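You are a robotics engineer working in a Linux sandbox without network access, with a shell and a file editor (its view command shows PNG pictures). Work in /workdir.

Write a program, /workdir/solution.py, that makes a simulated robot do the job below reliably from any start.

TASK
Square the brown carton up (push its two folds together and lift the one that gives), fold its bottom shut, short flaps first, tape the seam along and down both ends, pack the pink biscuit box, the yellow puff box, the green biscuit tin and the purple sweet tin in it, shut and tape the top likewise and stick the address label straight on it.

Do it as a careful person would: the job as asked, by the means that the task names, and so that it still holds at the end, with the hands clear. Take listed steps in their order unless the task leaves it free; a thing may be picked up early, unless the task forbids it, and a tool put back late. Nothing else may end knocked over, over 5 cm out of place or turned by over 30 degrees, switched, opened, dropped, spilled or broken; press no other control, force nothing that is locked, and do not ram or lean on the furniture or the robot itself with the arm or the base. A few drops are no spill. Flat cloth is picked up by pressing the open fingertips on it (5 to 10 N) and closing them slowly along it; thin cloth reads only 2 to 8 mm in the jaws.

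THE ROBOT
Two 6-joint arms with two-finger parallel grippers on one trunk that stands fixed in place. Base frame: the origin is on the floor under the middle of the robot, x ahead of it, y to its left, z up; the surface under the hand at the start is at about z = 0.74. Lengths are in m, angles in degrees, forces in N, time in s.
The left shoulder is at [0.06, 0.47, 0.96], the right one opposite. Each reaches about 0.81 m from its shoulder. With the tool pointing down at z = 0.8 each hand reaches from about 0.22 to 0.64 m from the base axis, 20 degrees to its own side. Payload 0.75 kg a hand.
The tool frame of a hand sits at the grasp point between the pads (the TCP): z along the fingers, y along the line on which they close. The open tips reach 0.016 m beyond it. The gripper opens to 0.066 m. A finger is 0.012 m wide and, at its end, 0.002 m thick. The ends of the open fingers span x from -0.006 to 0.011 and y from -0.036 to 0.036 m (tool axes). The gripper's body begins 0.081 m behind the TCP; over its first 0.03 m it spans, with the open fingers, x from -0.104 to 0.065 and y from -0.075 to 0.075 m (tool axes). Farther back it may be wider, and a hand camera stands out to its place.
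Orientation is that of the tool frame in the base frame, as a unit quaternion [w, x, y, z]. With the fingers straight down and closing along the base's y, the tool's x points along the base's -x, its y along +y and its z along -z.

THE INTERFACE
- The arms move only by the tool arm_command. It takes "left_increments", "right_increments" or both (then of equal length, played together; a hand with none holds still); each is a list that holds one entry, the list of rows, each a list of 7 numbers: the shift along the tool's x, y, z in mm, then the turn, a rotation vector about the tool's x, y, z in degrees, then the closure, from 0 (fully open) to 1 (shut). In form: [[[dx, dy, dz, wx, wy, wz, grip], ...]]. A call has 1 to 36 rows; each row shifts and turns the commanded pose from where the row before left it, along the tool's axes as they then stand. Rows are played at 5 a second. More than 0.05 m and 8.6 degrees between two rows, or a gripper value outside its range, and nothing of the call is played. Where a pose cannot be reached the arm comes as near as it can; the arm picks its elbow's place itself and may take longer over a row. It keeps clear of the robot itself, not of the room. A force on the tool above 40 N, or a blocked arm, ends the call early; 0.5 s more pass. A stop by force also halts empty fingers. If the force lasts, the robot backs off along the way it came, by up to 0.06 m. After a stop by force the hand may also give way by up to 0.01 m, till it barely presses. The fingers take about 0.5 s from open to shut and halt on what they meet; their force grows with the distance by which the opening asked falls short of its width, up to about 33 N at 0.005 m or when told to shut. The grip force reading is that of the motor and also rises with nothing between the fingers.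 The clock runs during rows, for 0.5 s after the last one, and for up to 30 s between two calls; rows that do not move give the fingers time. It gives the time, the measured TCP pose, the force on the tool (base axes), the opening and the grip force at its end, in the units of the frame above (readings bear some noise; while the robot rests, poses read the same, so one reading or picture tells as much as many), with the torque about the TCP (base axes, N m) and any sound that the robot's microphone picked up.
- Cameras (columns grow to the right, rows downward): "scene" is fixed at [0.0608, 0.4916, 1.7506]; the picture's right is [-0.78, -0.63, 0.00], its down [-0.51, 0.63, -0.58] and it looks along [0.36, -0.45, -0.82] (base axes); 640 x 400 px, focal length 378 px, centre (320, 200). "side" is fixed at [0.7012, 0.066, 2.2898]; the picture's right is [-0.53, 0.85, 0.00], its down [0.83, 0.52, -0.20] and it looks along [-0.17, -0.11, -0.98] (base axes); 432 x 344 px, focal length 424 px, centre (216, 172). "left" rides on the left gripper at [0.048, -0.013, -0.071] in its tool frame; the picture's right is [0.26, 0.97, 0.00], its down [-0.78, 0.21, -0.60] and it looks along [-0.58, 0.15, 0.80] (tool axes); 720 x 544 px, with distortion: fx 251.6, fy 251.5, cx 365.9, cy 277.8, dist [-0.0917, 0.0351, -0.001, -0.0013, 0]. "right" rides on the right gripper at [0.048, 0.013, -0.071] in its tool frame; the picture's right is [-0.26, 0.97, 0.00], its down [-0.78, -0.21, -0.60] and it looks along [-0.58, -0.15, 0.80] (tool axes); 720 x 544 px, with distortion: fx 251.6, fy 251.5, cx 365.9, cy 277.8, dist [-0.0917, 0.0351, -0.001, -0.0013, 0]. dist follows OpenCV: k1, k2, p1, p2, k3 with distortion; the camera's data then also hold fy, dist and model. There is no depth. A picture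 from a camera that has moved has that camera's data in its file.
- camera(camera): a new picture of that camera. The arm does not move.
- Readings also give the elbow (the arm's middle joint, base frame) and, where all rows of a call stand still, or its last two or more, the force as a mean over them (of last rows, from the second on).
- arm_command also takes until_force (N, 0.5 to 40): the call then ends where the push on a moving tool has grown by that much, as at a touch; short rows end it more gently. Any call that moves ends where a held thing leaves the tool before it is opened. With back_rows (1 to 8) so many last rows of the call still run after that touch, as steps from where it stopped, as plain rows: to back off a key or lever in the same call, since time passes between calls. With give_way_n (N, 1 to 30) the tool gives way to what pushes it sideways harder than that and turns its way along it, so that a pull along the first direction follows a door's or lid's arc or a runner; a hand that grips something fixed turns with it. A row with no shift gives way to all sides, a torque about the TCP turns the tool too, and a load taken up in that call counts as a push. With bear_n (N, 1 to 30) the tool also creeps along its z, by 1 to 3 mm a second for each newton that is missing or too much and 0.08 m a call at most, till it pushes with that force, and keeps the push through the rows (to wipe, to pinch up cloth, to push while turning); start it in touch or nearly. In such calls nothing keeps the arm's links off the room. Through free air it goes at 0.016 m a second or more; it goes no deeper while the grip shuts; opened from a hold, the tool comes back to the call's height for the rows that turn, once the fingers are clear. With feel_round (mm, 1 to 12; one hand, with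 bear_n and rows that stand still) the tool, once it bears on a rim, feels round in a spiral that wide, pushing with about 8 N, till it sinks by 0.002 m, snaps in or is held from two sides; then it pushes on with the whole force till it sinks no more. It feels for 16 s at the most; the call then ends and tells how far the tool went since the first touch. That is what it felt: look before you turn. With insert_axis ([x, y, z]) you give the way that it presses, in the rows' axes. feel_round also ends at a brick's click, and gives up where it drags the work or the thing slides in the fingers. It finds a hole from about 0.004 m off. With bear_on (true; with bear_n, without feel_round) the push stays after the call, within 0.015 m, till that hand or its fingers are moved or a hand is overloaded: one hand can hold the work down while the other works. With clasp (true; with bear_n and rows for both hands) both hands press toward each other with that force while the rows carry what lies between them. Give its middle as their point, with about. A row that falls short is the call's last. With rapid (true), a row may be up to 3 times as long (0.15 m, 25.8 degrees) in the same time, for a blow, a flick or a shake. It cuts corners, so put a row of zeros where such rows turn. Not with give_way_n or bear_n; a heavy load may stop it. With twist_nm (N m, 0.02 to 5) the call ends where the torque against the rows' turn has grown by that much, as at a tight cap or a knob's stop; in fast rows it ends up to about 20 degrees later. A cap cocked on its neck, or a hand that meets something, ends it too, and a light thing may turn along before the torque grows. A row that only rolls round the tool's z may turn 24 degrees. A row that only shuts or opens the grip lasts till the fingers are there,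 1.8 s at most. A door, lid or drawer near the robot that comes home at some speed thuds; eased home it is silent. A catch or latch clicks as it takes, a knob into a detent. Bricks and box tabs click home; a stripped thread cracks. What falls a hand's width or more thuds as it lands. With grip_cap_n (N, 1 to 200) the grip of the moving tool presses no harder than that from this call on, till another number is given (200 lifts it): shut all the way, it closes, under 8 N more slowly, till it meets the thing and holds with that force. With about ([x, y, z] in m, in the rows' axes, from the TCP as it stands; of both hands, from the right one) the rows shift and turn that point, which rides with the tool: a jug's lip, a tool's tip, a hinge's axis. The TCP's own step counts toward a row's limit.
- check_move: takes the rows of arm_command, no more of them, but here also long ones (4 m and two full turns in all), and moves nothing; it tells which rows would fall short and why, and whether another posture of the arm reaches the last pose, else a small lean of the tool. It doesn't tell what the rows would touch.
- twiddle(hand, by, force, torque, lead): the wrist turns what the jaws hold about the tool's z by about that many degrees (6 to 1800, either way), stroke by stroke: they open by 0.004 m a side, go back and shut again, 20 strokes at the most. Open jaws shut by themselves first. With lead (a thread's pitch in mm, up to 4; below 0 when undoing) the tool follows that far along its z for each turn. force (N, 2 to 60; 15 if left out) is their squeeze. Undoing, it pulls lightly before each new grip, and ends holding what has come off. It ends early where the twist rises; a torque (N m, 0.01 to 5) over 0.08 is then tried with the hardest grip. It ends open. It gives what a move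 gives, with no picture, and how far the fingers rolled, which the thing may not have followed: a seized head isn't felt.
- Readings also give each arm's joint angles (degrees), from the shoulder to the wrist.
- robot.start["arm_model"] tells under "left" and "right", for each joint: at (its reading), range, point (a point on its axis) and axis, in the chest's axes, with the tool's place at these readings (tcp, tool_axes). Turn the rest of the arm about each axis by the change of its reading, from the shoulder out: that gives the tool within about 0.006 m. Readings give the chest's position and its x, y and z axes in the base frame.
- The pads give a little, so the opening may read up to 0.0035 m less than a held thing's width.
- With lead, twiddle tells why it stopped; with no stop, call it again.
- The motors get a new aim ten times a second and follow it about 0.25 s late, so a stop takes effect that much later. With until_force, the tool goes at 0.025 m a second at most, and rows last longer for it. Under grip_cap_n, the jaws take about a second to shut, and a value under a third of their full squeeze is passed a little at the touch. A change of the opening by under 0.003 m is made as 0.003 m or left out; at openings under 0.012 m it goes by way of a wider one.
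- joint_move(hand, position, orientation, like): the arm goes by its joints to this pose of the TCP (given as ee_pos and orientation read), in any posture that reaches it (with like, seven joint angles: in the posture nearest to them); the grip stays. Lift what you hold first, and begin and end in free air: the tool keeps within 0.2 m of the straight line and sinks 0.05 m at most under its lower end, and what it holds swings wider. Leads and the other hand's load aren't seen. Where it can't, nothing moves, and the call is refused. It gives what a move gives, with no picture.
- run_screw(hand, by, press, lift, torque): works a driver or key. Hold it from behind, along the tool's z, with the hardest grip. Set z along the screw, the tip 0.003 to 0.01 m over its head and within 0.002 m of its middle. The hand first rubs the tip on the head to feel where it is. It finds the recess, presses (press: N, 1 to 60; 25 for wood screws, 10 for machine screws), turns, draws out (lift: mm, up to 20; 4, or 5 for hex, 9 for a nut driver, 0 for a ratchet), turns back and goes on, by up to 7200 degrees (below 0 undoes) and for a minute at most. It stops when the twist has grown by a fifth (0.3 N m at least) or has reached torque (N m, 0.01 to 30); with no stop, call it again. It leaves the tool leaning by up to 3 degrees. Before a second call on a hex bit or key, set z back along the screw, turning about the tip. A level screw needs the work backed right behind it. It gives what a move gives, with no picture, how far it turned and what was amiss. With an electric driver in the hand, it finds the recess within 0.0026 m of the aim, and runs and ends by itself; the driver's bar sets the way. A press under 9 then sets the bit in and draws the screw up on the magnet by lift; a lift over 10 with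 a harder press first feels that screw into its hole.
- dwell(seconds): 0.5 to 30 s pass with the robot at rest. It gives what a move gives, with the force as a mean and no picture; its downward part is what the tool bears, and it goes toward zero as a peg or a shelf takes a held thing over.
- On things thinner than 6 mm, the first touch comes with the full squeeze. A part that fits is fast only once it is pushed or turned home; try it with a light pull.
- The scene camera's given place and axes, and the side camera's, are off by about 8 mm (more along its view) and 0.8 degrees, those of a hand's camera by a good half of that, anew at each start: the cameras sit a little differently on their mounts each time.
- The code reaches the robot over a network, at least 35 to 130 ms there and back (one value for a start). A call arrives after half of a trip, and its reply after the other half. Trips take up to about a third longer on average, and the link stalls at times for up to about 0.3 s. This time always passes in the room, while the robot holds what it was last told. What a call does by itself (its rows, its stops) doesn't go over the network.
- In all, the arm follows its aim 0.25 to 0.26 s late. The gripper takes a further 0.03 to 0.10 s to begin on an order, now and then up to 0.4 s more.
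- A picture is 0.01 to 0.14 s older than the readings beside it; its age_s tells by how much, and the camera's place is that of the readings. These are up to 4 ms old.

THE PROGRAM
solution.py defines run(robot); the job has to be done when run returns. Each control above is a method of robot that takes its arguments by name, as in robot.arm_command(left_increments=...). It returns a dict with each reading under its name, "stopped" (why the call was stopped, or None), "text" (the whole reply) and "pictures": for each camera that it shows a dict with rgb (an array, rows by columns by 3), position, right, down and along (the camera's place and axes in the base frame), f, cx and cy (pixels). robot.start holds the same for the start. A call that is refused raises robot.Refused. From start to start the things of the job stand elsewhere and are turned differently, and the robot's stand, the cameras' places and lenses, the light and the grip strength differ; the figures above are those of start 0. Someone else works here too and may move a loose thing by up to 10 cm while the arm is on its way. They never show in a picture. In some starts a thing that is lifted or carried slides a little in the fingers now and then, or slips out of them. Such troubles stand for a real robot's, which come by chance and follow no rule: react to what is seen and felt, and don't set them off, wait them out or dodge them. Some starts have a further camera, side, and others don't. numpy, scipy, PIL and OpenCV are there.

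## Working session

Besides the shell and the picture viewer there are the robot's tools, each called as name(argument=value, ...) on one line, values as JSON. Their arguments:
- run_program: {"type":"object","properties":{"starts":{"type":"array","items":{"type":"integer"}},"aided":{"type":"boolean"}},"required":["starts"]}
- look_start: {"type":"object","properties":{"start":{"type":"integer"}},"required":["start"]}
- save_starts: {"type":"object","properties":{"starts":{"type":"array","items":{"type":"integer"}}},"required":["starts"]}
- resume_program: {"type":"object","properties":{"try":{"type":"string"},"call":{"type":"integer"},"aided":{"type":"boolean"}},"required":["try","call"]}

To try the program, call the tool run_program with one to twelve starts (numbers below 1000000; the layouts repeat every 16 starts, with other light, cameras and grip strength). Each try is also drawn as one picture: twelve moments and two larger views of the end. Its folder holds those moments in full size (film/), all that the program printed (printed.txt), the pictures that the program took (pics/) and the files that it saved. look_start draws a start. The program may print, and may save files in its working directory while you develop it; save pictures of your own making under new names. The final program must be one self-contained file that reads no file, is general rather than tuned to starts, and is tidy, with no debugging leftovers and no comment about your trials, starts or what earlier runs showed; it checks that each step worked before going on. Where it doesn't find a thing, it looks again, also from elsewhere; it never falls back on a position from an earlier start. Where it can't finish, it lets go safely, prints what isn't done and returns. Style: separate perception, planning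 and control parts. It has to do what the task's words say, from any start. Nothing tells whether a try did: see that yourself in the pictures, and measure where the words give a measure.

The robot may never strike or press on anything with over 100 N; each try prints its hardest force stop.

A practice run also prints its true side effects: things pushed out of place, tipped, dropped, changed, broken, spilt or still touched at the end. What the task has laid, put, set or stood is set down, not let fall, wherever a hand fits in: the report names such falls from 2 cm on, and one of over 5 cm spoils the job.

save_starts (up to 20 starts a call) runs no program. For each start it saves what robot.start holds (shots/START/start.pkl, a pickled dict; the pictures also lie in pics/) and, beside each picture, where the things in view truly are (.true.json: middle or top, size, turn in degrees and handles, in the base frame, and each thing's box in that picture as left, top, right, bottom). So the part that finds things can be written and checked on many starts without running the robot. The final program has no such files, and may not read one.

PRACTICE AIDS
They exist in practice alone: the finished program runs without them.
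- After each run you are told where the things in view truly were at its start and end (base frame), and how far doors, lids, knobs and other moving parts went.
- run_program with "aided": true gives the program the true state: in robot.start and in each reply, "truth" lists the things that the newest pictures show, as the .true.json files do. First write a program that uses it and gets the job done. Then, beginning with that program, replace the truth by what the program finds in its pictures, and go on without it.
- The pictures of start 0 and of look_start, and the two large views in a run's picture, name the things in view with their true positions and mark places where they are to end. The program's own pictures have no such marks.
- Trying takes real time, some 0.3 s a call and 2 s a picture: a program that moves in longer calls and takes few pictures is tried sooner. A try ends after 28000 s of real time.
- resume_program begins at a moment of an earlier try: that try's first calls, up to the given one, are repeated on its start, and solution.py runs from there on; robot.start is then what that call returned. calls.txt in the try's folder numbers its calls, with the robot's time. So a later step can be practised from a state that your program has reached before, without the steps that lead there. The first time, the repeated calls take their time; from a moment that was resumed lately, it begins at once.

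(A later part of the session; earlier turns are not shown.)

```bash
cd /workdir/dev; cat c_control.py z_run.py
```

```text
# ======================================================================
# Control
# ======================================================================

ROW_TIME, ROW_SHIFT, ROW_TURN, CALL_ROWS = 0.2, 0.042, 7.0, 36
FULL_OPENING = 0.066
JOINT_GIVE = np.array([0.9, 0.14, 0.15, 0.55, 0.55, 1.0])     # degrees per N m
JOINT_PLAY = np.array([0.06, 0.27, 0.27, 0.1, 0.17, 0.12])    # degrees, from friction
PLAY_PER_TORQUE = np.array([0, 0.06, 0, 0, 0, 0])
NO_LOAD = (0.0, np.zeros(3))
NOTHING = np.zeros((0, 3))
OPEN, SHUT = 0.0, 1.0
FELL_SHORT, SLIPPED = "out of reach", "left the tool"
FINGERTIP = np.array((0.0025, 0, 0.017))


def closure(opening):
    return float(np.clip(1 - opening / FULL_OPENING, 0, 1))


def camera_mount(hand):
    s = SIDE[hand]
    axes = [[0.256 * s, -0.776, -0.5763], [0.9666, 0.2063 * s, 0.152 * s], [0.001 * s, -0.596, 0.803]]
    return pose((0.048, -0.0133 * s, -0.0707), square_up(np.array(axes)))


class Arm:
    """One arm: its calibration, its last readings and the command that it holds."""

    def __init__(self, hand):
        self.hand = hand
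        self.offsets = np.zeros(6)
        self.mount = camera_mount(hand)
        self.cast = np.zeros(2)
        self.blind = np.False_
        self.read = None
        self.aim = None
        self.command = None
        self.synced = False
        self.lean = np.zeros(6)
        self.grip = OPEN
        self.load = NO_LOAD
        self.held = NOTHING
        self.push = np.zeros(3)
        self.push_point = FINGERTIP
        self.width = FULL_OPENING

    def take_readings(self, reply):
        joints = np.array(reply[self.hand + "_joint angles"], float)[[0, 1, 3, 4, 5, 6]]
        J = jacobian(self.hand, joints)[:3]
        miss = np.array(reply[self.hand + "_ee_pos"]) - forward(self.hand, joints)[:3, 3]
        self.read = joints + np.degrees(J.T @ np.linalg.solve(J @ J.T + 0.01 * np.eye(3), miss))
        self.width = reply[self.hand + "_width"]

    @property
    def joints(self):
        return self.read + self.offsets

    @property
    def pose(self):
        return forward(self.hand, self.joints)

    @property
    def goal(self):
        return forward(self.hand, self.aim)

    @property
    def outline(self):
        return np.vstack([HAND_OUTLINE, self.held])

    def command_for(self, q, lean, pushing=True):
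        """The pose to command so that the soft joints come to rest at q."""
        torques = gravity_torques(self.hand, q, self.load)
        play = JOINT_PLAY + PLAY_PER_TORQUE * np.abs(torques)
        lever = forward(self.hand, q)[:3, :3] @ self.push_point
        torques = torques - pushing * jacobian(self.hand, q).T @ np.r_[self.push, np.cross(lever, self.push)]
        return forward(self.hand, q - self.offsets - JOINT_GIVE * torques + play * lean)

    def follow_stop(self, why):
        """A stop of either hand makes both hold the pose that they have then."""
        self.command = self.command_for(self.joints, 0, False) if SLIPPED in why else forward(self.hand, self.read)
        self.aim, self.synced = self.joints, False

    def joints_along(self, poses):
        q, path = self.aim, []
        for T in poses:
            q = inverse(self.hand, T, q)
            if room_in_joints(q, self.offsets) < 0:
                raise Trouble(f"the {self.hand} hand cannot reach {np.round(T[:3, 3], 3)}")
            path.append(q)
        return path


def row_between(A, B, grip):
    D = inv(A) @ B
    return [*(D[:3, 3] * 1000).tolist(), *turn_of(D[:3, :3]).tolist(), float(grip)]


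def rows_needed(A, B, speed):
    """How many rows the step takes at a speed in m/s; turns are slowed in proportion."""
    step = min(ROW_SHIFT, speed * ROW_TIME)
    turn = min(ROW_TURN, 1.5 + 250 * step)
    return max(np.linalg.norm(B[:3, 3] - A[:3, 3]) / step, np.linalg.norm(turn_of(A[:3, :3].T @ B[:3, :3])) / turn)


def joint_rows(hand, route):
    rows = []
    for start, end in zip(route, route[1:]):
        poses = [forward(hand, q) for q in np.linspace(start, end, 9)]
        count = int(8 * max(rows_needed(A, B, 1.0) for A, B in zip(poses, poses[1:]))) + 1
        rows += list(np.linspace(start, end, count + 1)[1:])
    return rows


class Body:
    """Both arms and the link to the robot."""

    def __init__(self, robot):
        self.robot = robot
        self.arms = {hand: Arm(hand) for hand in SIDE}
        self.obstacles = {}
        self.note(robot.start)

    def note(self, reply):
        for arm in self.arms.values():
            arm.take_readings(reply)
        return reply

    def other(self, hand):
        return self.arms["left" if hand == "right" else "right"]

    def views(self, *hands):
        self.play({hand: [self.arms[hand].aim] for hand in hands})
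        return [View(self.robot.camera(camera=hand)["pictures"][hand], self.arms[hand],
                     [at(self.other(hand).pose, part) for part in (HAND_OUTLINE, self.other(hand).held)])
                for hand in hands]

    def place(self, hand, T):
        """Go to a pose by a joint move, after which the commanded pose is known exactly."""
        arm = self.arms[hand]
        q = inverse(hand, T, arm.joints)
        lean = np.clip((q - arm.joints) / 0.3, -1, 1)
        command = arm.command_for(q, lean)
        x, y, z, w = Rotation.from_matrix(command[:3, :3]).as_quat()
        like = np.insert(q - arm.offsets, 2, 0.0)
        self.note(self.robot.joint_move(hand=hand, position=command[:3, 3].tolist(),
                                        orientation=[w, x, y, z], like=like.tolist()))
        arm.aim, arm.lean, arm.command, arm.synced = q, lean, command, True

    def resync(self, *hands):
        """In free air, renew the commanded pose of hands that were stopped."""
        for hand in hands:
            if not self.arms[hand].synced:
                self.place(hand, self.arms[hand].goal)

    def play(self, paths, grips=None, **options):
        """Play joint paths, one entry a row."""
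        count = max(len(path) for path in paths.values())
        steps = {}
        for hand, path in paths.items():
            arm = self.arms[hand]
            grip = (grips or {}).get(hand, arm.grip)
            grip = [grip] * count if np.isscalar(grip) else list(grip) + [grip[-1]] * count
            q, lean, steps[hand] = arm.aim, arm.lean, []
            for i in range(count):
                ahead = path[min(i, len(path) - 1)]
                lean, q = np.clip(lean + (ahead - q) / 0.15, -1, 1), ahead
                steps[hand].append((q, lean, arm.command_for(q, lean), grip[i]))
        while any(steps.values()):
            steps = self.split_long_rows(steps)
            count = len(next(iter(steps.values())))
            size = int(np.ceil(count / np.ceil(count / CALL_ROWS)))
            stopped, done = self.send({hand: s[:size] for hand, s in steps.items()}, options)
            if stopped and (SLIPPED not in stopped or self.drop_loads(stopped)):
                raise Trouble(stopped)
            steps = {hand: s[done:] for hand, s in steps.items()}

    def drop_loads(self, stopped):
        """Note which loads have slipped out. There may be none: a flap that folds away is reported the same way."""
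        emptied = [arm for arm in self.arms.values() if len(arm.held) and f"{arm.hand} hand" in stopped]
        for arm in emptied:
            arm.held, arm.load = NOTHING, NO_LOAD
        return emptied

    def split_long_rows(self, steps):
        before = {hand: (arm.aim, arm.lean, arm.command, arm.grip) for hand, arm in self.arms.items()}
        result = {hand: [] for hand in steps}
        for row in zip(*steps.values()):
            pairs = {hand: (before[hand], step) for hand, step in zip(steps, row)}
            parts = int(max(rows_needed(a[2], b[2], 1.0) for a, b in pairs.values()) / 1.17) + 1
            for hand, (a, b) in pairs.items():
                for t in np.arange(1, parts + 1) / parts:
                    result[hand].append((a[0] + (b[0] - a[0]) * t, b[1], blend(a[2], b[2], t), b[3]))
                before[hand] = b
        return result

    def send(self, steps, options):
        rows = {}
        for hand, part in steps.items():
            commands = [self.arms[hand].command] + [step[2] for step in part]
            rows[hand + "_increments"] = [[row_between(A, step[2], step[3]) for A, step in zip(commands, part)]]
        reply = self.note(self.robot.arm_command(**rows, **options))
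        stopped = reply["stopped"] or (FELL_SHORT if FELL_SHORT in reply["text"] else None)
        row = re.search(r"row (\d+)", stopped or "")
        done = int(np.clip(int(row[1]), 1, len(part))) if row else len(part)
        for hand, arm in self.arms.items():
            if hand in steps:
                arm.aim, arm.lean, arm.command, arm.grip = steps[hand][done - 1]
            if reply["stopped"] or stopped and hand in steps:
                arm.follow_stop(stopped)
        return stopped, done

    def move(self, speed, grips=None, **waypoints):
        """Straight tool moves through waypoints; with both hands the waypoints are passed together."""
        waypoints = {hand: [w] if isinstance(w, np.ndarray) else list(w) for hand, w in waypoints.items()}
        last = {hand: self.arms[hand].goal for hand in waypoints}
        legs = [{hand: w[min(i, len(w) - 1)] for hand, w in waypoints.items()}
                for i in range(max(len(w) for w in waypoints.values()))]
        ends = [last] + legs
        lengths = [max(1e-6, *(rows_needed(a[h], b[h], speed) for h in a)) for a, b in zip(ends, legs)]
        lengths = [np.ceil(n) if n > 1.5 else n for n in lengths]
        marks = np.r_[0, np.cumsum(lengths)]
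        poses = {hand: [] for hand in waypoints}
        for s in np.linspace(0, marks[-1], max(1, int(np.ceil(marks[-1] - 1e-3))) + 1)[1:]:
            i = min(len(legs) - 1, int(np.searchsorted(marks, s) - 1))
            for hand in poses:
                poses[hand].append(blend(ends[i][hand], legs[i][hand], (s - marks[i]) / lengths[i]))
        paths = {hand: self.arms[hand].joints_along(p) for hand, p in poses.items()}
        self.play(paths, grips)

    def swing(self, grips=None, **routes):
        """Free moves through joint waypoints."""
        paths = {hand: joint_rows(hand, [self.arms[hand].aim, *route]) for hand, route in routes.items()}
        self.play(paths, grips)

    def travel(self, grips=None, **targets):
        """Go round all obstacles to joint angles, or to the first of some poses that are to be passed next."""
        for attempts_left in (2, 1, 0):
            try:
                return self.follow_routes(grips, targets)
            except Trouble as trouble:
                if str(trouble) != FELL_SHORT or not attempts_left:
                    raise

    def follow_routes(self, grips, targets):
        self.resync(*targets)
        now = {hand: arm.aim for hand, arm in self.arms.items()}
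        routes = {}
        for hand, target in targets.items():
            arm, other = self.arms[hand], self.other(hand)
            end = posture_for(hand, target, arm.aim, arm.offsets) if isinstance(target, list) else target
            obstacles = [*self.obstacles.values(), Obstacle(forward(other.hand, now[other.hand]), other.outline)]
            routes[hand] = find_route(hand, arm.outline, arm.aim, end, obstacles)
            now[hand] = end
        if len(routes) == 2 and pass_freely({hand: [self.arms[hand].aim, *route] for hand, route in routes.items()}):
            return self.swing(grips, **routes)
        for hand, route in routes.items():
            self.swing(grips, **{hand: route})

    def approach(self, speed, grips=None, **ways):
        """Travel to the first pose of each way and move through the second; the rest only choose the posture."""
        self.travel(grips, **ways)
        self.move(speed, **{hand: way[1] for hand, way in ways.items()})

    def press(self, **forces):
        """Set the force with which hands bear on what they touch in the next moves."""
        for hand, force in forces.items():
            self.arms[hand].push = np.zeros(3) + force

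    def hold(self, rows=1, cap=None, **grips):
        """Stand still and work the fingers."""
        self.play({hand: [self.arms[hand].aim] * rows for hand in grips}, grips, **({"grip_cap_n": cap} if cap else {}))

    def feel_down(self, *hands):
        """Lower hands step by step till they meet a surface. Returns how far each has sunk."""
        start = {hand: self.arms[hand].goal[2, 3] for hand in hands}
        moving = list(hands)
        for _ in range(9):
            before = {hand: self.arms[hand].pose[2, 3] for hand in moving}
            self.move(0.02, **{hand: shifted(self.arms[hand].goal, -0.0025 * Z) for hand in moving})
            moving = [hand for hand in moving if before[hand] - self.arms[hand].pose[2, 3] > 0.00045]
            if not moving:
                return {hand: start[hand] - self.arms[hand].pose[2, 3] for hand in hands}
        raise Trouble("the fingertips meet nothing")


def run(robot):
    job = Job(robot)
    steps = job.steps()
    for number, (what, step) in enumerate(steps):
        for tries_left in (3, 2, 1, 0):
            try:
                step()
                break
            except (Trouble, robot.Refused) as trouble:
                print(f"Trouble in trying to {what}: {trouble}")
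                with suppress(Trouble, robot.Refused):
                    job.let_go(for_good=not tries_left)
        else:
            print("Not done:", "; ".join(what for what, _ in steps[number:]))
            return
    print("The carton is packed, taped and labelled.")
```

```bash
cd /workdir/dev; sed -n 1,345p d_job.py
```

```text
# ======================================================================
# The job
# ======================================================================

CALIBRATION_POSTURES = {
    "left": [(51, 18, 100, 58, 60, 28), (56, 36, 79, 50, 43, 38), (50, 44, 59, 43, 90, 53),
             (54, 30, 77, 10, 99, -20), (58, 45, 48, -39, 99, -61), (47, 34, 71, -32, 67, -86),
             (45, 27, 87, -29, 30, -117), (53, 50, 51, -9, 34, -160), (67, 29, 94, -55, 67, -29),
             (40, 46, 55, -164, -39, 21), (50, 44, 59, -137, -90, -127), (57, 52, 49, 138, -58, 46),
             (53, 40, 74, 144, -23, 55), (61, 31, 78, 129, -70, 90), (51, 42, 55, 154, -95, 117),
             (41, 48, 60, 42, 33, 164)],
    "right": [(38, 14, 107, 40, 76, -4), (44, 46, 63, 35, 104, 2), (66, 25, 94, -41, 88, -25),
              (52, 49, 51, -38, 92, -84), (64, 48, 58, -45, 48, -155), (36, 35, 74, -14, 35, -150),
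              (43, 18, 102, -59, 30, -84), (51, 34, 82, -124, -47, -102), (57, 40, 60, -153, -90, -110),
              (37, 35, 76, -164, -24, 6), (66, 31, 85, 159, -21, -6), (50, 43, 55, 148, -49, 30),
              (42, 39, 65, 161, -93, 102), (62, 20, 101, 124, -66, 119), (55, 28, 97, 65, 35, 36),
              (54, 38, 75, 11, 29, 164)]}
SURVEY = ((0.43, 0.37, 0, 5), (0.5, 0.33, -40, 25), (0.34, 0.38, -60, 15), (0.45, 0.52, 20, 5), (0.6, 0.4, 0, 25))
SQUEEZES = ((0.02, 15), (0.017, 17), (0.023, 17))       # opening of the right fingers, force
LANES = (0.0, -0.007, 0.007)                            # how far beside the seam the roller aims
TAPING_PLACE = flat_pose(0.40, -0.038, 51)              # aslant, or the right shoulder cannot bear the gun at the far end
HANDLE_WIDTHS, ROLL_WIDTHS = (0.019, 0.026), (0.043, 0.059)
BOTH_OPEN = dict.fromkeys(SIDE, OPEN)
BOTH_POINTED = dict.fromkeys(SIDE, closure(0.002))


def require(condition, otherwise):
    if not condition:
        raise Trouble(otherwise)


def is_near(A, B, distance, degrees=180):
    D = inv(A) @ B
    return np.linalg.norm(D[:2, 3]) < distance and abs(heading(D[:3, 0])) <= degrees


def outlooks(hand):
    """Target, azimuth, tilt and distance of views that cover a hand's side of the table."""
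    return [((x, y * SIDE[hand], TABLE + 0.04), azimuth * SIDE[hand], tilt, 0.33) for x, y, azimuth, tilt in SURVEY]


def both(pose_of):
    return {hand: pose_of(hand) for hand in SIDE}


class Job:
    """The steps of the job. Each looks first, and raises Trouble unless it sees or feels that it has worked."""

    def __init__(self, robot):
        self.body = Body(robot)
        self.left, self.right = self.body.arms.values()
        self.carton = None
        self.things = {}
        self.squeezes = cycle(SQUEEZES)
        self.lanes = deque(LANES)
        self.gun_home = None
        self.label_taken = False

    def steps(self):
        def shutting(side):
            return [(f"fold the short flaps of the {side}", self.fold_short_flaps),
                    (f"fold the long flaps of the {side}", self.fold_long_flaps), (f"tape the {side}", self.tape_seam)]

        return [("find the carton", self.calibrate), ("find the other things", self.survey),
                ("square the carton up", self.square_up), ("stand it bottom up", self.stand_up), *shutting("bottom"),
                ("set the carton straight", self.set_straight), ("turn it over", self.turn_over),
                ("open its flaps wide", self.spread_flaps),
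                *((f"pack the {name}", partial(self.pack, name)) for name in BOXES + TINS),
                *shutting("top"), ("stick the label on", self.stick_label), ("take the hands away", self.park)]

    # ---- looking

    def calibrate(self):
        body, views = self.body, []
        for hand in SIDE:
            body.place(hand, forward(hand, PARK))
        for hand, postures in CALIBRATION_POSTURES.items():
            for posture in postures:
                body.swing(**{hand: [np.array(posture, float)]})
                views += body.views(hand)
            body.swing(**{hand: [PARK]})
        carton = calibrate(views)
        require(carton, "the flat carton is not seen, or it was moved meanwhile")
        for arm in body.arms.values():
            arm.aim, arm.synced = arm.joints, False
        self.expect(carton)

    def survey(self):
        for hand, names in (("left", BOXES + TINS), ("right", (GUN, LABEL))):
            for outlook in outlooks(hand):
                missing = [name for name in names if name not in self.things]
                if missing:
                    view = self.look(hand, *outlook)
                    found = {name: find_thing(view, name) for name in missing}
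                    self.things.update({name: place for name, place in found.items() if place is not None})
        missing = [name for name in (*BOXES, *TINS, GUN, LABEL) if name not in self.things]
        require(not missing, "not seen: " + ", ".join(missing))
        self.body.obstacles["leaflet"] = Obstacle(self.things[LABEL], [(0.11, -0.4, -0.1), (0.4, 0.25, 0.2)])

    def look(self, hand, target, azimuth, tilt, distance):
        self.body.travel({hand: OPEN}, **{hand: [viewpoint(hand, np.array(target), azimuth, tilt, distance)]})
        return self.body.views(hand)[0]

    def see_thing(self, name):
        """Measure a thing from close by, where it was last or else wherever it is found."""
        hand = "left" if name in BOXES + TINS else "right"
        for outlook in [None, *outlooks(hand)]:
            last = self.things[name] if outlook is None else find_thing(self.look(hand, *outlook), name)
            for angles in ((0, 5, 0.25), (40, 15, 0.33), (-40, 15, 0.33)) if last is not None else ():
                place = find_thing(self.look(hand, last[:3, 3], *angles), name, last)
                if place is not None:
                    self.things[name] = place
                    return place
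        raise Trouble(f"the {name} is not seen")

    def expect(self, carton):
        frame = flat_pose(carton.x, carton.y, carton.yaw)
        self.body.obstacles["carton"] = Obstacle(frame, at(inv(frame), np.vstack(carton.solids())))
        self.carton = carton
        return carton

    def see_carton(self, *others, spread=(3, 8, 8, 8, 8), hands=tuple(SIDE)):
        """Measure the carton, which is as expected or like one of the others."""
        target = self.carton.middle[:3, 3]
        for azimuth, tilt, distance in ((50, 30, 0.33), (25, 20, 0.38), (80, 35, 0.38)):
            self.body.travel(dict.fromkeys(hands, OPEN),
                             **{hand: [viewpoint(hand, target, -SIDE[hand] * azimuth, tilt, distance)] for hand in hands})
            carton = find_carton(self.body.views(*hands), [self.carton, *others], np.array(spread, float))
            if carton:
                return self.expect(carton)
        raise Trouble("the carton is not seen as it should be")

    def push_both(self, frame, left, right):
        self.body.press(left=frame[:3, :3] @ left, right=frame[:3, :3] @ right)

    # ---- squaring up

    def square_up(self):
        hands = [shifted(PLANTED, (-0.02, 0.016, 0)), shifted(in_rising_fold(2), (-0.02, -0.016, 0))]
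        places = [flat_pose(x, y, 0) for x in (0.45, 0.465, 0.475) for y in (0.03, 0.045, 0.015, 0.06, 0.052, 0, -0.02)]
        place = roomiest(places, hands, self.things)
        room = min(0.004, room_at(place, hands, self.things) - 0.005)
        for _ in range(9):
            others = [Carton.lying_on(self.carton.base, shear) for shear in (FLAT, 65, 35)]
            carton = self.see_carton(*others, spread=(15, 0, 0, 0, 0))
            if abs(carton.shear) < 18:
                return
            if carton.shear < 79:
                self.raise_walls()
            elif is_near(carton.base, place, 0.014, 4) and room_at(carton.base, hands, self.things) > room:
                self.pop_open(*next(self.squeezes))
            else:
                self.drag_flat(place)
        raise Trouble("the carton does not stay open")

    def drag_flat(self, place):
        body, base = self.body, self.carton.base

        def tips(hand, frame, up):
            return within_reach(hand, raised(frame @ on_flat_carton(hand), up))

        way = [blend(base, place, t) for t in (0.25, 0.5, 0.75, 1)]
        body.approach(0.12, BOTH_OPEN, **both(lambda h: [tips(h, base, 0.1), tips(h, base, 0.008), tips(h, place, 0)]))
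        sunk = body.feel_down(*SIDE)
        body.press(left=-6 * Z, right=-6 * Z)
        body.move(0.06, **both(lambda h: [tips(h, frame, 0.008 - sunk[h]) for frame in way]))
        lag = np.mean([(arm.goal - arm.pose)[:3, 3] for arm in body.arms.values()], axis=0) * (1, 1, 0)
        body.move(0.03, **both(lambda h: shifted(body.arms[h].goal, lag)))
        body.press(left=0, right=0)
        body.move(0.04, **both(lambda h: tips(h, place, 0.012)))
        body.move(0.15, **both(lambda h: tips(h, place, 0.1)))
        self.expect(Carton.lying_on(place, FLAT))

    def bend(self, base, level, right_pose, angles, push, backing=None):
        """Lead the right fold up through some angles, while the left hand backs the low one."""
        self.push_both(base, (0, -push[0], -1.5), (0, push[0], -push[1]))
        right = [within_reach("right", raised(base @ right_pose(a), level["right"])) for a in np.linspace(*angles, 6)[1:]]
        left = {} if backing is None else {"left": raised(base @ backing, level["left"])}
        self.body.move(0.05, right=right, **left)

    def reach_folds(self, base, right, opening, feeling):
        """Come down beside both folds. Returns how much higher than expected the feeling hands find the table."""
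        self.body.approach(0.12, {"left": closure(STOP_OPENING), "right": closure(opening)},
                           left=[base @ shifted(PLANTED, (0, 0.016, up)) for up in (0.11, 0.007)],
                           right=[base @ shifted(right, (0, -0.016, up)) for up in (0.11, 0.007)])
        sunk = self.body.feel_down(*feeling)
        require(min(sunk.values()) > 0, "the fingers have come down on something")
        return both(lambda h: 0.007 - sunk.get(h, sunk["left"]))

    def spread_of_hands(self):
        """How much farther apart the hands are than they would be on the folds of a carton that follows them."""
        return ((self.left.pose - self.left.goal) - (self.right.pose - self.right.goal))[1, 3]

    def pop_open(self, opening, force):
        """Push the folds together and lift the right one, till the creases keep the walls a little apart."""
        body, base = self.body, self.carton.base @ pose(-0.02 * X)
        aside, fold = flat_pose(0.43, min(base[1, 3], -0.04), 0), partial(in_rising_fold, opening=opening)
        level = self.reach_folds(base, fold(2), opening, SIDE)
        self.push_both(base, (0, -5, -2), (0, 5, -1.5))
        body.move(0.02, left=raised(base @ PLANTED, level["left"]), right=raised(base @ fold(2), level["right"]))
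        self.bend(base, level, fold, (2, 11), (5, 0), PLANTED)
        require(self.spread_of_hands() > -0.011, "the folds are not between the fingers")
        for angles, push in (((11, 11), (9, 0.5)), ((11, 11), (12, 1)), ((11, 12), (force, 1)), ((12, 20), (force, 2)),
                             ((20, 24), (11, 2)), ((24, 45), (7, 2))):
            self.bend(base, level, fold, angles, push, PLANTED)
        gave = abs(self.spread_of_hands()) < 0.014
        way = ((base, (45, 48), (6, 3), SKIMMING), (aside, (48, 50), (6, 3), SKIMMING), (aside, (50, 62), (6, 3), LEANING),
               (aside, (62, 85), (5, 5), LEANING), (aside, (85, 62), (3, 2), LEANING), (aside, (62, 50), (3, 1), SKIMMING),
               (base, (50, 50), (3, 1), SKIMMING), (base, (50, 22), (0, 0), PLANTED))
        for frame, *stage in way if gave else [(base, (45, 3), (3, 0), PLANTED)]:
            self.bend(frame, level, fold, *stage)
        body.press(left=0, right=0)
        body.move(0.08, **both(lambda h: [shifted(body.arms[h].goal, (0, 0.015 * SIDE[h], up)) for up in (0.004, 0.1)]))
        self.expect(Carton.lying_on(self.carton.base, 68 if gave else FLAT))

    def raise_walls(self):
        """Bend the walls well past square, so that they spring back to about square."""
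        body, base, angle = self.body, self.carton.base, 90 - self.carton.shear
        aside, half_up = flat_pose(0.45, min(base[1, 3], -0.04), 0), max(angle, 50)
        level = self.reach_folds(base, round_rising_fold(angle, 0.008), 0.055, ["left"])
        body.move(0.025, left=raised(base @ PLANTED, level["left"]),
                  right=raised(base @ round_rising_fold(angle, 0.008), level["right"]))
        for frame, *stage in ((base, (angle, angle), (4, 1), PLANTED), (base, (angle, half_up), (7, 3), PLANTED),
                              (base, (half_up, half_up), (7, 3), SKIMMING), (aside, (half_up, half_up), (7, 3), SKIMMING),
                              (aside, (half_up, 72), (7, 5), LEANING), (aside, (72, 90), (5, 8), LEANING)):
            self.bend(frame, level, round_rising_fold, *stage)
        body.press(left=0, right=(0, 4, -12))
        body.move(0.05, left=shifted(self.left.goal, (0, 0.012, 0.015)), right=self.right.goal)
        body.move(0.15, left=[shifted(self.left.goal, d) for d in ((0, 0.01, 0.07), (0, 0.13, 0.13))])
        for angles, push in (((90, 107), (3, 9)), ((107, 121), (1, 6)), ((121, 136), (0, 4)), ((136, 97), (0, 3))):
            self.bend(aside, level, round_rising_fold, angles, push)
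        body.press(left=0, right=0)
        body.move(0.05, right=[shifted(self.right.goal, (0, -back, up)) for back, up in ((0.01, 0.012), (0.06, 0.016))])
        body.move(0.15, right=shifted(self.right.goal, (0, -0.02, 0.07)))
        self.expect(Carton.lying_on(aside, 9))

    def stand_up(self):
        """Take the carton by its short bottom flaps and stand it on the open top ones."""
        body, carton = self.body, self.carton
        if carton.stance != "lying":
            carton = self.see_carton(Carton.lying_on(flat_pose(0.45, -0.02, 0), 9), spread=(8, 0, 0, 0, 0))
        if carton.stance == "lying":
            standing = Carton.standing("bottom up", flat_pose(0.37, -0.015, 0), (0, 0, 0, 0))
            way = [blend(carton.middle, standing.middle, a / 90) for a in range(0, 91, 10)]
            for frame, a in zip(way, range(0, 91, 10)):
                frame[2, 3] = TABLE + 0.012 + (HALF_HEIGHT + FLAP) * sind(a) + (HALF_WIDTH + CARD) * cosd(a)
            pinch = both(lambda h: carton.rim @ pinching_short_flap(h, carton.shear))
            carry = both(lambda h: [frame @ pose(HALF_HEIGHT * Z) @ pinching_short_flap(h, 2) for frame in way + [standing.middle]])
            back = pose(-0.075 * Z)
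            body.approach(0.12, BOTH_OPEN, **both(lambda h: [shifted(pinch[h] @ back, (0, 0.03 * SIDE[h], 0.09)), pinch[h] @ back, *carry[h]]))
            body.move(0.08, **pinch)
            body.hold(4, left=SHUT, right=SHUT)
            require(all(0.0012 < arm.width < 0.006 for arm in body.arms.values()), "the flaps are not in the fingers")
            self.expect(standing)
            body.move(0.1, **carry)
            body.hold(3, left=closure(0.03), right=closure(0.03))
            body.move(0.1, **both(lambda h: pose(carry[h][-1][:3, 3] + (-0.01, 0, 0.085), tool(0, -10))))
            self.see_carton()

    # ---- shutting

    def fold_short_flaps(self):
        """Fold the short flaps in, crease them against their walls, and by that grip set the carton aslant."""
        body, rim = self.body, self.see_carton().rim

        def pushing(hand, angle, radius=0.047, off=CARD):
            return within_reach(hand, rim @ over_short_wall(hand, *on_flap(angle, radius, off)))

        body.approach(0.1, BOTH_OPEN, **both(lambda h: [pushing(h, 0, 0.11, 0.035), pushing(h, 0, 0.055, 0.02), pushing(h, 80)]))
        for start, inward, down in ((0, 3, 0), (40, 1, 2)):
            self.push_both(rim, (0, -inward, -down), (0, inward, -down))
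            body.move(0.05, **both(lambda h: [pushing(h, start + step) for step in range(0, 41, 10)]))
        body.press(left=-3 * Z, right=-3 * Z)
        body.move(0.05, **both(lambda h: [rim @ over_short_wall(h, 0.045, -0.01), rim @ over_short_wall(h, 0.04, -0.03)]))
        body.press(left=0, right=0)
        shutting = [closure(opening) for opening in (0.05, 0.036, 0.024, 0.016, 0.011, 0.011)]
        body.hold(6, cap=200, left=shutting, right=shutting)

        aslant = self.expect(Carton.standing(self.carton.stance, TAPING_PLACE, (*self.carton.flaps[:2], 95, 95))).rim
        lift = 0.012 if self.carton.stance == "bottom up" else 0.002
        way = [raised(blend(rim, aslant, t), lift) for t in np.linspace(0, 1, 6)] + [aslant]
        body.move(0.07, **both(lambda h: [frame @ over_short_wall(h, 0.04, -0.03) for frame in way]))
        body.hold(4, left=OPEN, right=OPEN)
        body.move(0.1, **both(lambda h: [within_reach(h, aslant @ over_short_wall(h, *place), 0.585)
                                         for place in ((0.05, 0.01), (0.03, 0.11))]))
        near, far = self.carton.flaps[:2]
        carton = self.see_carton(*(self.carton.with_flaps(near, far, *short) for short in ((10, 95), (95, 10))))
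        require(min(carton.flaps[2:]) > 60, "a short flap stands open")

    def fold_long_flaps(self):
        body, rim = self.body, self.carton.rim
        off = 0.022 + FLAP * sind(max(0, -min(self.carton.flaps[:2])))
        body.approach(0.1, BOTH_POINTED, **both(lambda h: [
            within_reach(h, rim @ on_long_flap(h, *place)) for place in ((0, 0.105, off), (0, 0.048, off), (0,), (95,))]))
        for start, end, inward, down in ((0, 0, 4, 0), (0, 40, 6, 2), (40, 70, 3, 6), (70, 95, 0, 9)):
            self.push_both(rim, (-inward, 0, -down), (inward, 0, -down))
            body.move(0.05, **both(lambda h: [rim @ on_long_flap(h, a) for a in np.linspace(start, end, 5)]))
        body.press(left=0, right=0)
        body.move(0.1, **both(lambda h: [rim @ on_long_flap(h, 60), rim @ on_long_flap(h, 30),
                                         rim @ shifted(on_long_flap(h, 25), (0, 0.05 * SIDE[h], 0.06))]))
        self.expect(self.carton.with_flaps(45, 45, 95, 95))
        carton = self.see_carton(*(self.carton.with_flaps(*long, 95, 95) for long in ((0, 45), (45, 0))), spread=(3, 12, 12, 0, 0))
        require(min(carton.flaps[:2]) > 18, "a long flap stands open")

    def tape_seam(self):
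        body, shut = self.body, (90, 90, 95, 95)
        self.tidy_gun()
        carton = self.see_carton(self.carton.with_flaps(45, 45, 95, 95), spread=(3, 12, 12, 0, 0))
        if min(carton.flaps[:2]) > 78 and self.seam_is_taped():
            return
        if not is_near(carton.middle, TAPING_PLACE, 0.03, 10):
            self.drag_carton(TAPING_PLACE)
        rim = self.carton.rim
        body.approach(0.1, {"left": OPEN}, left=[rim @ astride_seam(up) for up in (0.09, 0.03, 0)])
        body.press(left=-12 * Z)
        body.move(0.05, left=rim @ astride_seam(0))
        require((self.left.pose - self.left.goal)[2, 3] < 0.014, "the long flaps do not go down")
        self.expect(self.carton.with_flaps(*shut))
        rim = self.see_carton(spread=(2, 0, 0, 0, 0), hands=["right"]).rim
        self.take_gun()
        self.run_tape(rim)
        self.put_gun_back()
        self.tidy_gun()
        if not self.seam_is_taped():
            self.lanes.rotate(-1)
            raise Trouble("the tape does not cover the seam and both ends")

    def take_gun(self):
        body, right = self.body, self.right
        for _ in range(3):
            gun = self.see_thing(GUN)
            require(gun[2, 2] > 0.5, "the tape gun does not lie on its proper side")
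            grasp, above = gun_grasp(gun, right.offsets)
            raising = gun_raising(shifted(gun, -0.05 * X))
            body.approach(0.1, {"right": closure(0.05)},
                          right=[above, blend(above, grasp, 0.45), grasp, *raising, raised(raising[-1], 0.15)])
            seen = find_thing(body.views("right")[0], GUN, gun)
            if seen is not None and is_near(seen, gun, 0.014, 5):
                break
            body.move(0.1, right=above)
        else:
            raise Trouble("the tape gun is not seen under the fingers")
        body.move(0.06, right=gun_grasp(blend(gun, seen, 0.5), right.offsets)[0])
```

```bash
cd /workdir/dev; sed -n 346,670p d_job.py
```

```text
        self.gun_home = shifted(gun, -np.clip(gun[1, 3] + 0.375, 0, 0.02) * Y)
        body.hold(5, cap=200, right=SHUT)
        require(HANDLE_WIDTHS[0] < right.width < HANDLE_WIDTHS[1], "the handle of the tape gun is not in the fingers")
        right.held = GUN_OUTLINE
        body.move(0.05, right=raising[0])
        right.load = (0.25, np.zeros(3))
        body.move(0.1, right=raising[1:])
        right.load = GUN_LOAD
        body.move(0.12, right=raised(raising[-1], 0.15))
        require(0.02 < right.width < 0.0227, "the tape gun does not sit straight in the fingers")

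    def put_gun_back(self):
        body, right = self.body, self.right
        gun = self.things[GUN] = shifted(self.gun_home, -0.005 * X)
        grasp, above = gun_grasp(gun, right.offsets)
        lowering = gun_raising(shifted(gun, -0.045 * X))[::-1]
        body.approach(0.15, right=[raised(lowering[0], 0.17), raised(lowering[0], 0.01), *lowering, grasp])
        right.load = (0.25, np.zeros(3))
        body.move(0.1, right=lowering)
        body.move(0.05, right=grasp)
        right.held, right.load = NOTHING, NO_LOAD
        body.hold(6, right=[SHUT, SHUT, closure(0.05)])
        body.move(0.1, right=[grasp @ pose(-0.05 * Z), above])

    def tidy_gun(self):
        """See that the tape gun lies as and where it was taken; if it has fallen otherwise, put that right."""
        if self.gun_home is None:
            return
        turning_place = flat_pose(self.gun_home[0, 3] / 2 + 0.19, -0.35, 10, 0) @ GUN_OVERTURNED
        obstacles = [self.body.obstacles["carton"], *obstacles_among({LABEL: self.things[LABEL]})]
        for _ in range(8):
            gun = self.see_thing(GUN)
            place = self.gun_home if gun[2, 2] > 0 else turning_place
            if is_on_edge(gun):
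                self.lead_gun(partial(gun_righting, home=self.gun_home, obstacles=obstacles), ROLL_WIDTHS)
            elif not is_near(gun, place, 0.02, 10):
                self.lead_gun(partial(gun_dragging, end=place, obstacles=obstacles), HANDLE_WIDTHS)
            elif place is turning_place:
                self.lead_gun(gun_rolling, HANDLE_WIDTHS)
            else:
                self.gun_home = None
                return
        raise Trouble("the tape gun is not back in its place")

    def lead_gun(self, ways_of, widths):
        """Take the gun by a part that is within some widths, and lead it along one of its ways."""
        body = self.body
        end, poses = leading(ways_of(self.things[GUN]), self.right)
        body.approach(0.1, {"right": closure(widths[1] + 0.024)}, right=[
            within_reach("right", raised(poses[0], 0.1)), within_reach("right", raised(poses[0], 0.05)), *poses])
        body.move(0.05, right=poses[0])
        body.hold(5, cap=200, right=SHUT)
        require(widths[0] < self.right.width < widths[1], "the tape gun is not in the fingers")
        self.things[GUN] = end
        body.move(0.05, right=poses)
        body.hold(4, right=closure(widths[1] + 0.034))
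        clear = poses[-1] @ pose(-0.1 * Z)
        body.move(0.05, right=[within_reach("right", T) for T in (clear, raised(clear, 0.04))])

    def run_tape(self, rim):
        """Roll the tape up the right end, along the seam and down the left end, and cut it by tipping the gun."""
        body, right = self.body, self.right
        wall, top = END_WALL + ROLLER_RADIUS, 0.0015 + ROLLER_RADIUS
        lane = rim @ pose((self.lanes[0], 0, 0)) @ GUN_DROOP
        straight, miss = right.width, np.zeros(3)

        def roll(speed, along, up, *way, end=0):
            """Pressing on an end wall levers the jaws open; the opening tells how far the gun has turned in them."""
            twist = pose(R=rot_z(end * np.clip((right.width - straight) / OPENING_PER_TWIST, 0, 14)))
            body.press(right=rim[:3, :3] @ (0, along, up))
            body.move(speed, right=[lane @ shifted(with_roller(*place), -miss) @ inv(twist) for place in way])
            return at(inv(lane) @ right.pose @ twist, right.push_point) - (0, *way[-1][:2])

        def along_end(end, *way):
            for off, up, pitch, force in way:
                error = roll(0.03, -end * force, 0, (end * (wall + off), up, pitch, 11 * (end > 0)), end=end)
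                miss[:] = np.clip(miss + error * (0.7, 0, 0.5), -0.012, 0.012)

        def along_seam(*way):
            for y, pitch, down in way:
                error = roll(0.04, 3, -down, (y, top, pitch))
                require(error[2] > (-0.009 if y < 0.07 else -0.05), "the roller is not on top of the carton")
                miss[:] = np.clip((miss[0] + 0.7 * error[0], 0, -error[2]), -0.01, 0.012)

        right.push_point = at(inv(GUN_GRASP), ROLLER[:3, 3])
        body.approach(0.12, right=[lane @ with_roller(*place) for place in (
            (-0.15, 0.06, -45), (-0.14, -0.028, -76), (-wall, 0, -85), (-0.05, top, -25), (0.1, top, 0), (wall, 0, 35, 11))])
        body.press(left=rim[:3, :3] @ (0, -3, -18))
        body.hold(2, left=OPEN)
        along_end(-1, (0.008, -0.028, -76, 0), (0, -0.028, -76, 7), (0, -0.016, -81, 7), (0, -0.004, -85, 7))
        roll(0.03, 2, 2, (-wall, 0.012, -75), (-END_WALL - 0.004, top + 0.008, -50), end=-1)
        miss[1:] = 0
        roll(0.03, 1, 0, (-END_WALL + 0.006, top + 0.012, -38))
        roll(0.03, 2, -3, (-END_WALL + 0.008, top, -35))
        along_seam((-0.095, -30, 9), (-0.05, -25, 9))
        body.press(left=0)
        body.move(0.08, left=rim @ astride_seam(0.025))
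        body.move(0.08, {"left": closure(0.002)}, left=[rim @ beside_seam(0.03), rim @ beside_seam(0.008)])
        body.press(left=-15 * Z)
        body.move(0.04, left=rim @ beside_seam(0))
        along_seam((0.01, -25, 9), (0.06, -22, 9), (0.094, -12, 9))
        roll(0.03, 0, 0, (0.105, top + 0.005, -5), (wall + 0.008, top + 0.003, 30, 9))
        along_end(1, (0.014, -0.003, 35, 0), (0.008, -0.006, 35, 0), (0, -0.007, 35, 7), (0, -0.014, 32, 7),
                  (0, -0.022, 28, 7), (0, -0.03, 24, 7))
        roll(0.02, -6, 0, (wall, -0.03, 0, 6), end=1)
        roll(0.04, 0, 0, (wall + 0.03, -0.03, 0), (wall + 0.03, 0.04, -10), end=1)
        body.press(left=0)
        body.move(0.1, left=rim @ beside_seam(0.05))
        body.move(0.06, right=rim @ with_roller(0, 0.09, -20))
        right.push_point = FINGERTIP

    def seam_is_taped(self):
        rim = self.carton.rim
        faces = {"top": (rim @ pose(0.0015 * Z), 0.104),
                 **both(lambda h: (rim @ pose((0, SIDE[h] * END_WALL, -0.022), rot_x(-90 * SIDE[h])), 0.011))}
        seen = {name: [] for name in faces}
        for turn, tilt in ((0, 30), (-15, 42), (20, 36)):
            for hand, s in SIDE.items():
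                view = self.look(hand, at(rim, (0, 0.08 * s, 0)), self.carton.yaw - s * (90 - turn) - 20 * (s < 0), tilt, 0.24)
                for name in ("top", hand):
                    seen[name].append(tape_cover(view, *faces[name]))
            if all(np.mean(np.fmax.reduce(covers) == 1) > 0.95 for covers in seen.values()):
                return True
        return False

    # ---- turning over

    def set_straight(self):
        places = [flat_pose(0.38, y, yaw) for yaw in (0, 8, 16) for y in (-0.02, -0.01, -0.03, 0, -0.04)]
        self.see_carton(spread=(2, 0, 0, 0, 0))
        self.drag_carton(roomiest(places, [on_end_wall(hand, 0.083, 10, 90, 0, 0.01) for hand in SIDE], self.things))

    def drag_carton(self, place):
        """Drag the standing carton to a place between the fingertips."""
        body = self.body

        def tips(hand, frame, off=0.0, up=0.0):
            return within_reach(hand, frame @ on_end_wall(hand, up, 40, 90, -0.7 * heading(frame[:3, 0]), off), 0.583)

        for _ in range(3):
            middle = self.carton.middle
            if is_near(middle, place, 0.015, 5):
                return
            body.approach(0.1, BOTH_POINTED, **both(lambda h: [tips(h, middle, 0.025, 0.1), tips(h, middle, 0.02)]))
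            body.move(0.04, **both(lambda h: tips(h, middle)))
            end = self.expect(Carton.standing(self.carton.stance, place, self.carton.flaps)).middle
            for frame in (blend(middle, end, t) for t in np.linspace(0, 1, 5)):
                self.push_both(frame, -6 * Y, 6 * Y)
                body.move(0.08, **both(lambda h: tips(h, frame)))
            body.press(left=0, right=0)
            body.move(0.08, **both(lambda h: [tips(h, end, 0.015), tips(h, end, 0.025, 0.1)]))
            self.see_carton(spread=(2, 0, 0, 0, 0))
        require(is_near(self.carton.middle, place, 0.02, 7), "the carton does not follow the fingers")

    def turn_over(self):
        """Hold the carton by its ends between the fingertips, and roll it over."""
        body = self.body
        if self.carton.stance == "bottom up":
            place = flat_pose(self.carton.x, self.carton.y, self.carton.yaw)

            def tips(*way):
                return both(lambda h: [place @ on_end_wall(h, up, rise, roll, 0, off) for up, rise, roll, off in way])

            rolling = [(0.19, 3, roll, 0) for roll in range(90, 271, 30)]
            body.approach(0.1, BOTH_POINTED, **tips((0.2, 25, 90, 0.02), (0.095, 12, 90, 0.011), *rolling, (0.083, 9, 270, 0)))
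            body.move(0.04, **tips((0.095, 10, 90, 0)))
            self.push_both(place, -7 * Y, 7 * Y)
            body.hold(2, **BOTH_POINTED)
            body.move(0.09, **tips(*rolling, (0.095, 9, 270, 0)))
            body.move(0.03, **tips((0.083, 10, 270, 0)))
            self.expect(Carton.standing("upright", place, (0, 0, 0, 0)))
            body.press(left=0, right=0)
            body.move(0.04, **tips((0.083, 10, 270, 0.008), (0.11, 10, 270, 0.016)))
            body.move(0.15, **tips((0.22, 5, 270, 0.04)))
        self.see_carton()

    def spread_flaps(self):
        """Bend the long flaps outward, so that a hand fits between them."""
        body, rim = self.body, self.carton.rim
        body.approach(0.1, BOTH_POINTED, **both(lambda h: [
            rim @ raised(inside_long_flap(h, -20), 0.06), rim @ inside_long_flap(h, -15), rim @ inside_long_flap(h, 80)]))
        for start, end, outward, down in ((-15, 20, 1, 0), (20, 50, 1, 1), (50, 80, 0, 2)):
            self.push_both(rim, (-outward, 0, -down), (outward, 0, -down))
            body.move(0.05, **both(lambda h: [rim @ inside_long_flap(h, a) for a in np.linspace(start, end, 4)]))
        body.press(left=0, right=0)
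        body.move(0.1, **both(lambda h: [rim @ inside_long_flap(h, 50), rim @ inside_long_flap(h, 20),
                                         rim @ shifted(inside_long_flap(h, 20), (0, 0.05 * SIDE[h], 0.1))]))
        self.expect(self.carton.with_flaps(-30, -30, 0, 0))
        carton = self.see_carton(self.carton.with_flaps(0, 0, 0, 0), spread=(3, 15, 15, 8, 8))
        require(max(carton.flaps[:2]) < -10, "a long flap is still in the way")

    # ---- packing and labelling

    def pack(self, name):
        body, left = self.body, self.left
        body.travel(right=PARK)
        hold, size = gripping_goods(name), (BOX_SIZE if name in BOXES else TIN_SIZE)
        rim, place = self.carton.rim, place_in_carton(name)
        way_in = [within_reach("left", rim @ shifted(place, (-inward * place[0, 3], 0, up)) @ hold, 0.585)
                  for inward, up in ((1, 0.1 - place[2, 3] + size[2]), (0.6, 0.1), (0.1, 0.02), (0, 0))]

        def grasp_of(place):
            turn = wrap(heading(place[:3, 0]) + 70, 180) - 70 if name in BOXES else 0
            return flat_pose(*place[:2, 3], turn, place[2, 3]) @ hold

        grasp = grasp_of(self.see_thing(name))
        for _ in range(3):
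            body.approach(0.15, {"left": OPEN}, left=[
                within_reach("left", raised(grasp, 0.13)), raised(grasp, 0.05), grasp, *carrying(grasp, way_in[0]), *way_in])
            seen = find_thing(body.views("left")[0], name, self.things[name])
            if seen is None:
                break
            grasp, before, self.things[name] = grasp_of(seen), grasp, seen
            if is_near(grasp, before, 0.015, 10):
                break
            body.move(0.15, left=within_reach("left", raised(before, 0.13)))
        body.move(0.06, left=[raised(grasp, 0.03), grasp])
        body.hold(6, cap=9, left=SHUT)
        require(abs(left.width - size[1] + 0.001) < 0.004, f"the {name} is not in the fingers")
        left.held = block(inv(hold), size, (0, 0, -size[2] / 2))
        body.move(0.13, left=[*carrying(grasp, way_in[0]), *way_in[:2]])
        require(left.width > size[1] - 0.006, f"the {name} has slipped out")
        body.move(0.08, left=way_in[2])
        body.move(0.04, left=way_in[3])
        require(left.width > size[1] - 0.006, f"the {name} has slipped out")
        left.held = NOTHING
        body.hold(3, left=closure(size[1] + 0.007))
        body.move(0.1, left=way_in[2::-1])

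    def stick_label(self):
        body = self.body
        if not len(self.right.held):
            if not is_near(self.see_carton(spread=(2, 0, 0, 0, 0)).middle, TAPING_PLACE, 0.04, 15):
                self.drag_carton(TAPING_PLACE)
            if not self.label_taken or self.see_label_on(self.carton.rim) is None:
                self.take_label()
        if len(self.right.held):
            self.lay_label()
        else:
            self.hold_label_down()
        self.dab(-0.02, -0.042)
        body.press(left=0)
        body.move(0.1, left=self.carton.rim @ on_label(0, 0.08))
        stuck = self.see_label_on(self.see_carton(spread=(2, 0, 0, 0, 0)).rim)
        require(stuck is not None, "the label is not seen on the carton")
        require(abs(wrap(heading(stuck[:3, 0]) - self.carton.yaw - 90, 180)) < 8, "the label is askew")

    def take_label(self):
        body, label = self.body, self.see_thing(LABEL)
        body.approach(0.08, {"right": closure(0.026)}, right=[
            label @ pinching_label(*place) for place in ((-0.09, 0.07), (-0.075, 0), (-0.045, 0), (-0.035, 0.15, 80))])
        body.move(0.04, right=label @ pinching_label(-0.045, 0))
        body.hold(4, cap=200, right=SHUT)
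        self.label_taken, self.right.held = True, LABEL_OUTLINE
        body.move(0.03, right=[label @ pinching_label(-0.043, 0.02), label @ pinching_label(-0.038, 0.05)])
        body.move(0.05, right=[label @ pinching_label(-0.038, 0.1, 65), label @ pinching_label(-0.038, 0.15, 80)])

    def lay_label(self):
        """Let the label's far end down on the carton, hold it there with the left hand, and slip the right one off."""
        body, turn = self.body, np.zeros(3)

        def laying(*way):
            return [within_reach("right", self.carton.rim @ laying_label(*place, turn), 0.59) for place in way]

        for _ in range(3):
            rim = self.carton.rim
            body.approach(0.08, right=laying((-0.04, 0.15), (-0.026, 0.085), (-0.042, 0.008)))
            if is_near(rim, self.see_carton(spread=(2, 0, 0, 0, 0), hands=["left"]).rim, 0.01, 3):
                break
            body.move(0.08, right=raised(self.right.goal, 0.05))
        self.right.held = NOTHING
        hanging = find_hanging_label(body.views("left")[0],
                                     pose(at(self.right.pose, FINGERTIP), rim[:3, :3] @ rot_z(90) @ rot_y(35)))
        if hanging is not None:
            turn = np.clip(np.degrees(np.cross(X, (inv(self.carton.rim) @ hanging)[:3, 1])), -15, 15)
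        body.move(0.04, right=laying((-0.026, 0.085), (-0.024, 0.06), (-0.036, 0.035), (-0.042, 0.008)))
        self.hold_label_down()
        body.move(0.03, {"right": closure(0.012)}, right=laying((-0.042, 0.011)))
        body.hold(3, right=closure(0.012))
        body.move(0.03, right=laying((-0.085, 0.016)))
        body.move(0.1, right=within_reach("right", rim @ touch((-0.08, -0.13, 0.08), tool(90, 45, 90), FINGERTIP)))

    def hold_label_down(self):
        self.body.approach(0.08, {"left": closure(0.04)},
                           left=[self.carton.rim @ on_label(*place) for place in ((0.06, 0.07), (0.045, 0.012))])
        self.dab(0.045, 0.01)

    def see_label_on(self, rim):
        for azimuth, tilt in ((-50, 15), (-10, 25), (-90, 30)):
            view = self.look("left", at(rim, (-0.03, 0, 0)), azimuth, tilt, 0.24)
            stuck = find_shape(view, white, label_shape, [pose((rim[2, 3] + 0.002) * Z)], 180)
            if stuck is not None and is_near(rim, stuck, 0.06):
                return stuck
        return None

    def dab(self, *places):
        """Press the label on at some places along it, and stay on the last."""
        rim = self.carton.rim
        for along in places:
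            self.body.press(left=0)
            self.body.move(0.06, left=[raised(self.left.goal, 0.01), rim @ on_label(along, 0.012)])
            self.body.press(left=-7 * Z)
            self.body.move(0.03, left=rim @ on_label(along, 0.001))

    # ---- ending, and getting out of trouble

    def park(self):
        self.body.travel({hand: OPEN for hand, arm in self.body.arms.items() if not len(arm.held)}, left=PARK, right=PARK)

    def let_go(self, for_good):
        """Lift the hands off the work, lay the tape gun back if it is held, and park. The label is kept for a new try."""
        body = self.body
        body.press(left=0, right=0)
        for hand, arm in body.arms.items():
            arm.push_point = FINGERTIP
            if not (arm.held is GUN_OUTLINE and arm.width > 0.015 or arm.held is LABEL_OUTLINE and not for_good):
                arm.held, arm.load = NOTHING, NO_LOAD
                body.hold(3, **{hand: closure(arm.width + 0.014)})
            for height in (0.03, 0.05, 0.06):
                with suppress(Trouble):
                    body.move(0.1, **{hand: within_reach(hand, raised(arm.goal, height))})
        if self.right.held is GUN_OUTLINE:
            self.put_gun_back()
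        self.park()
```

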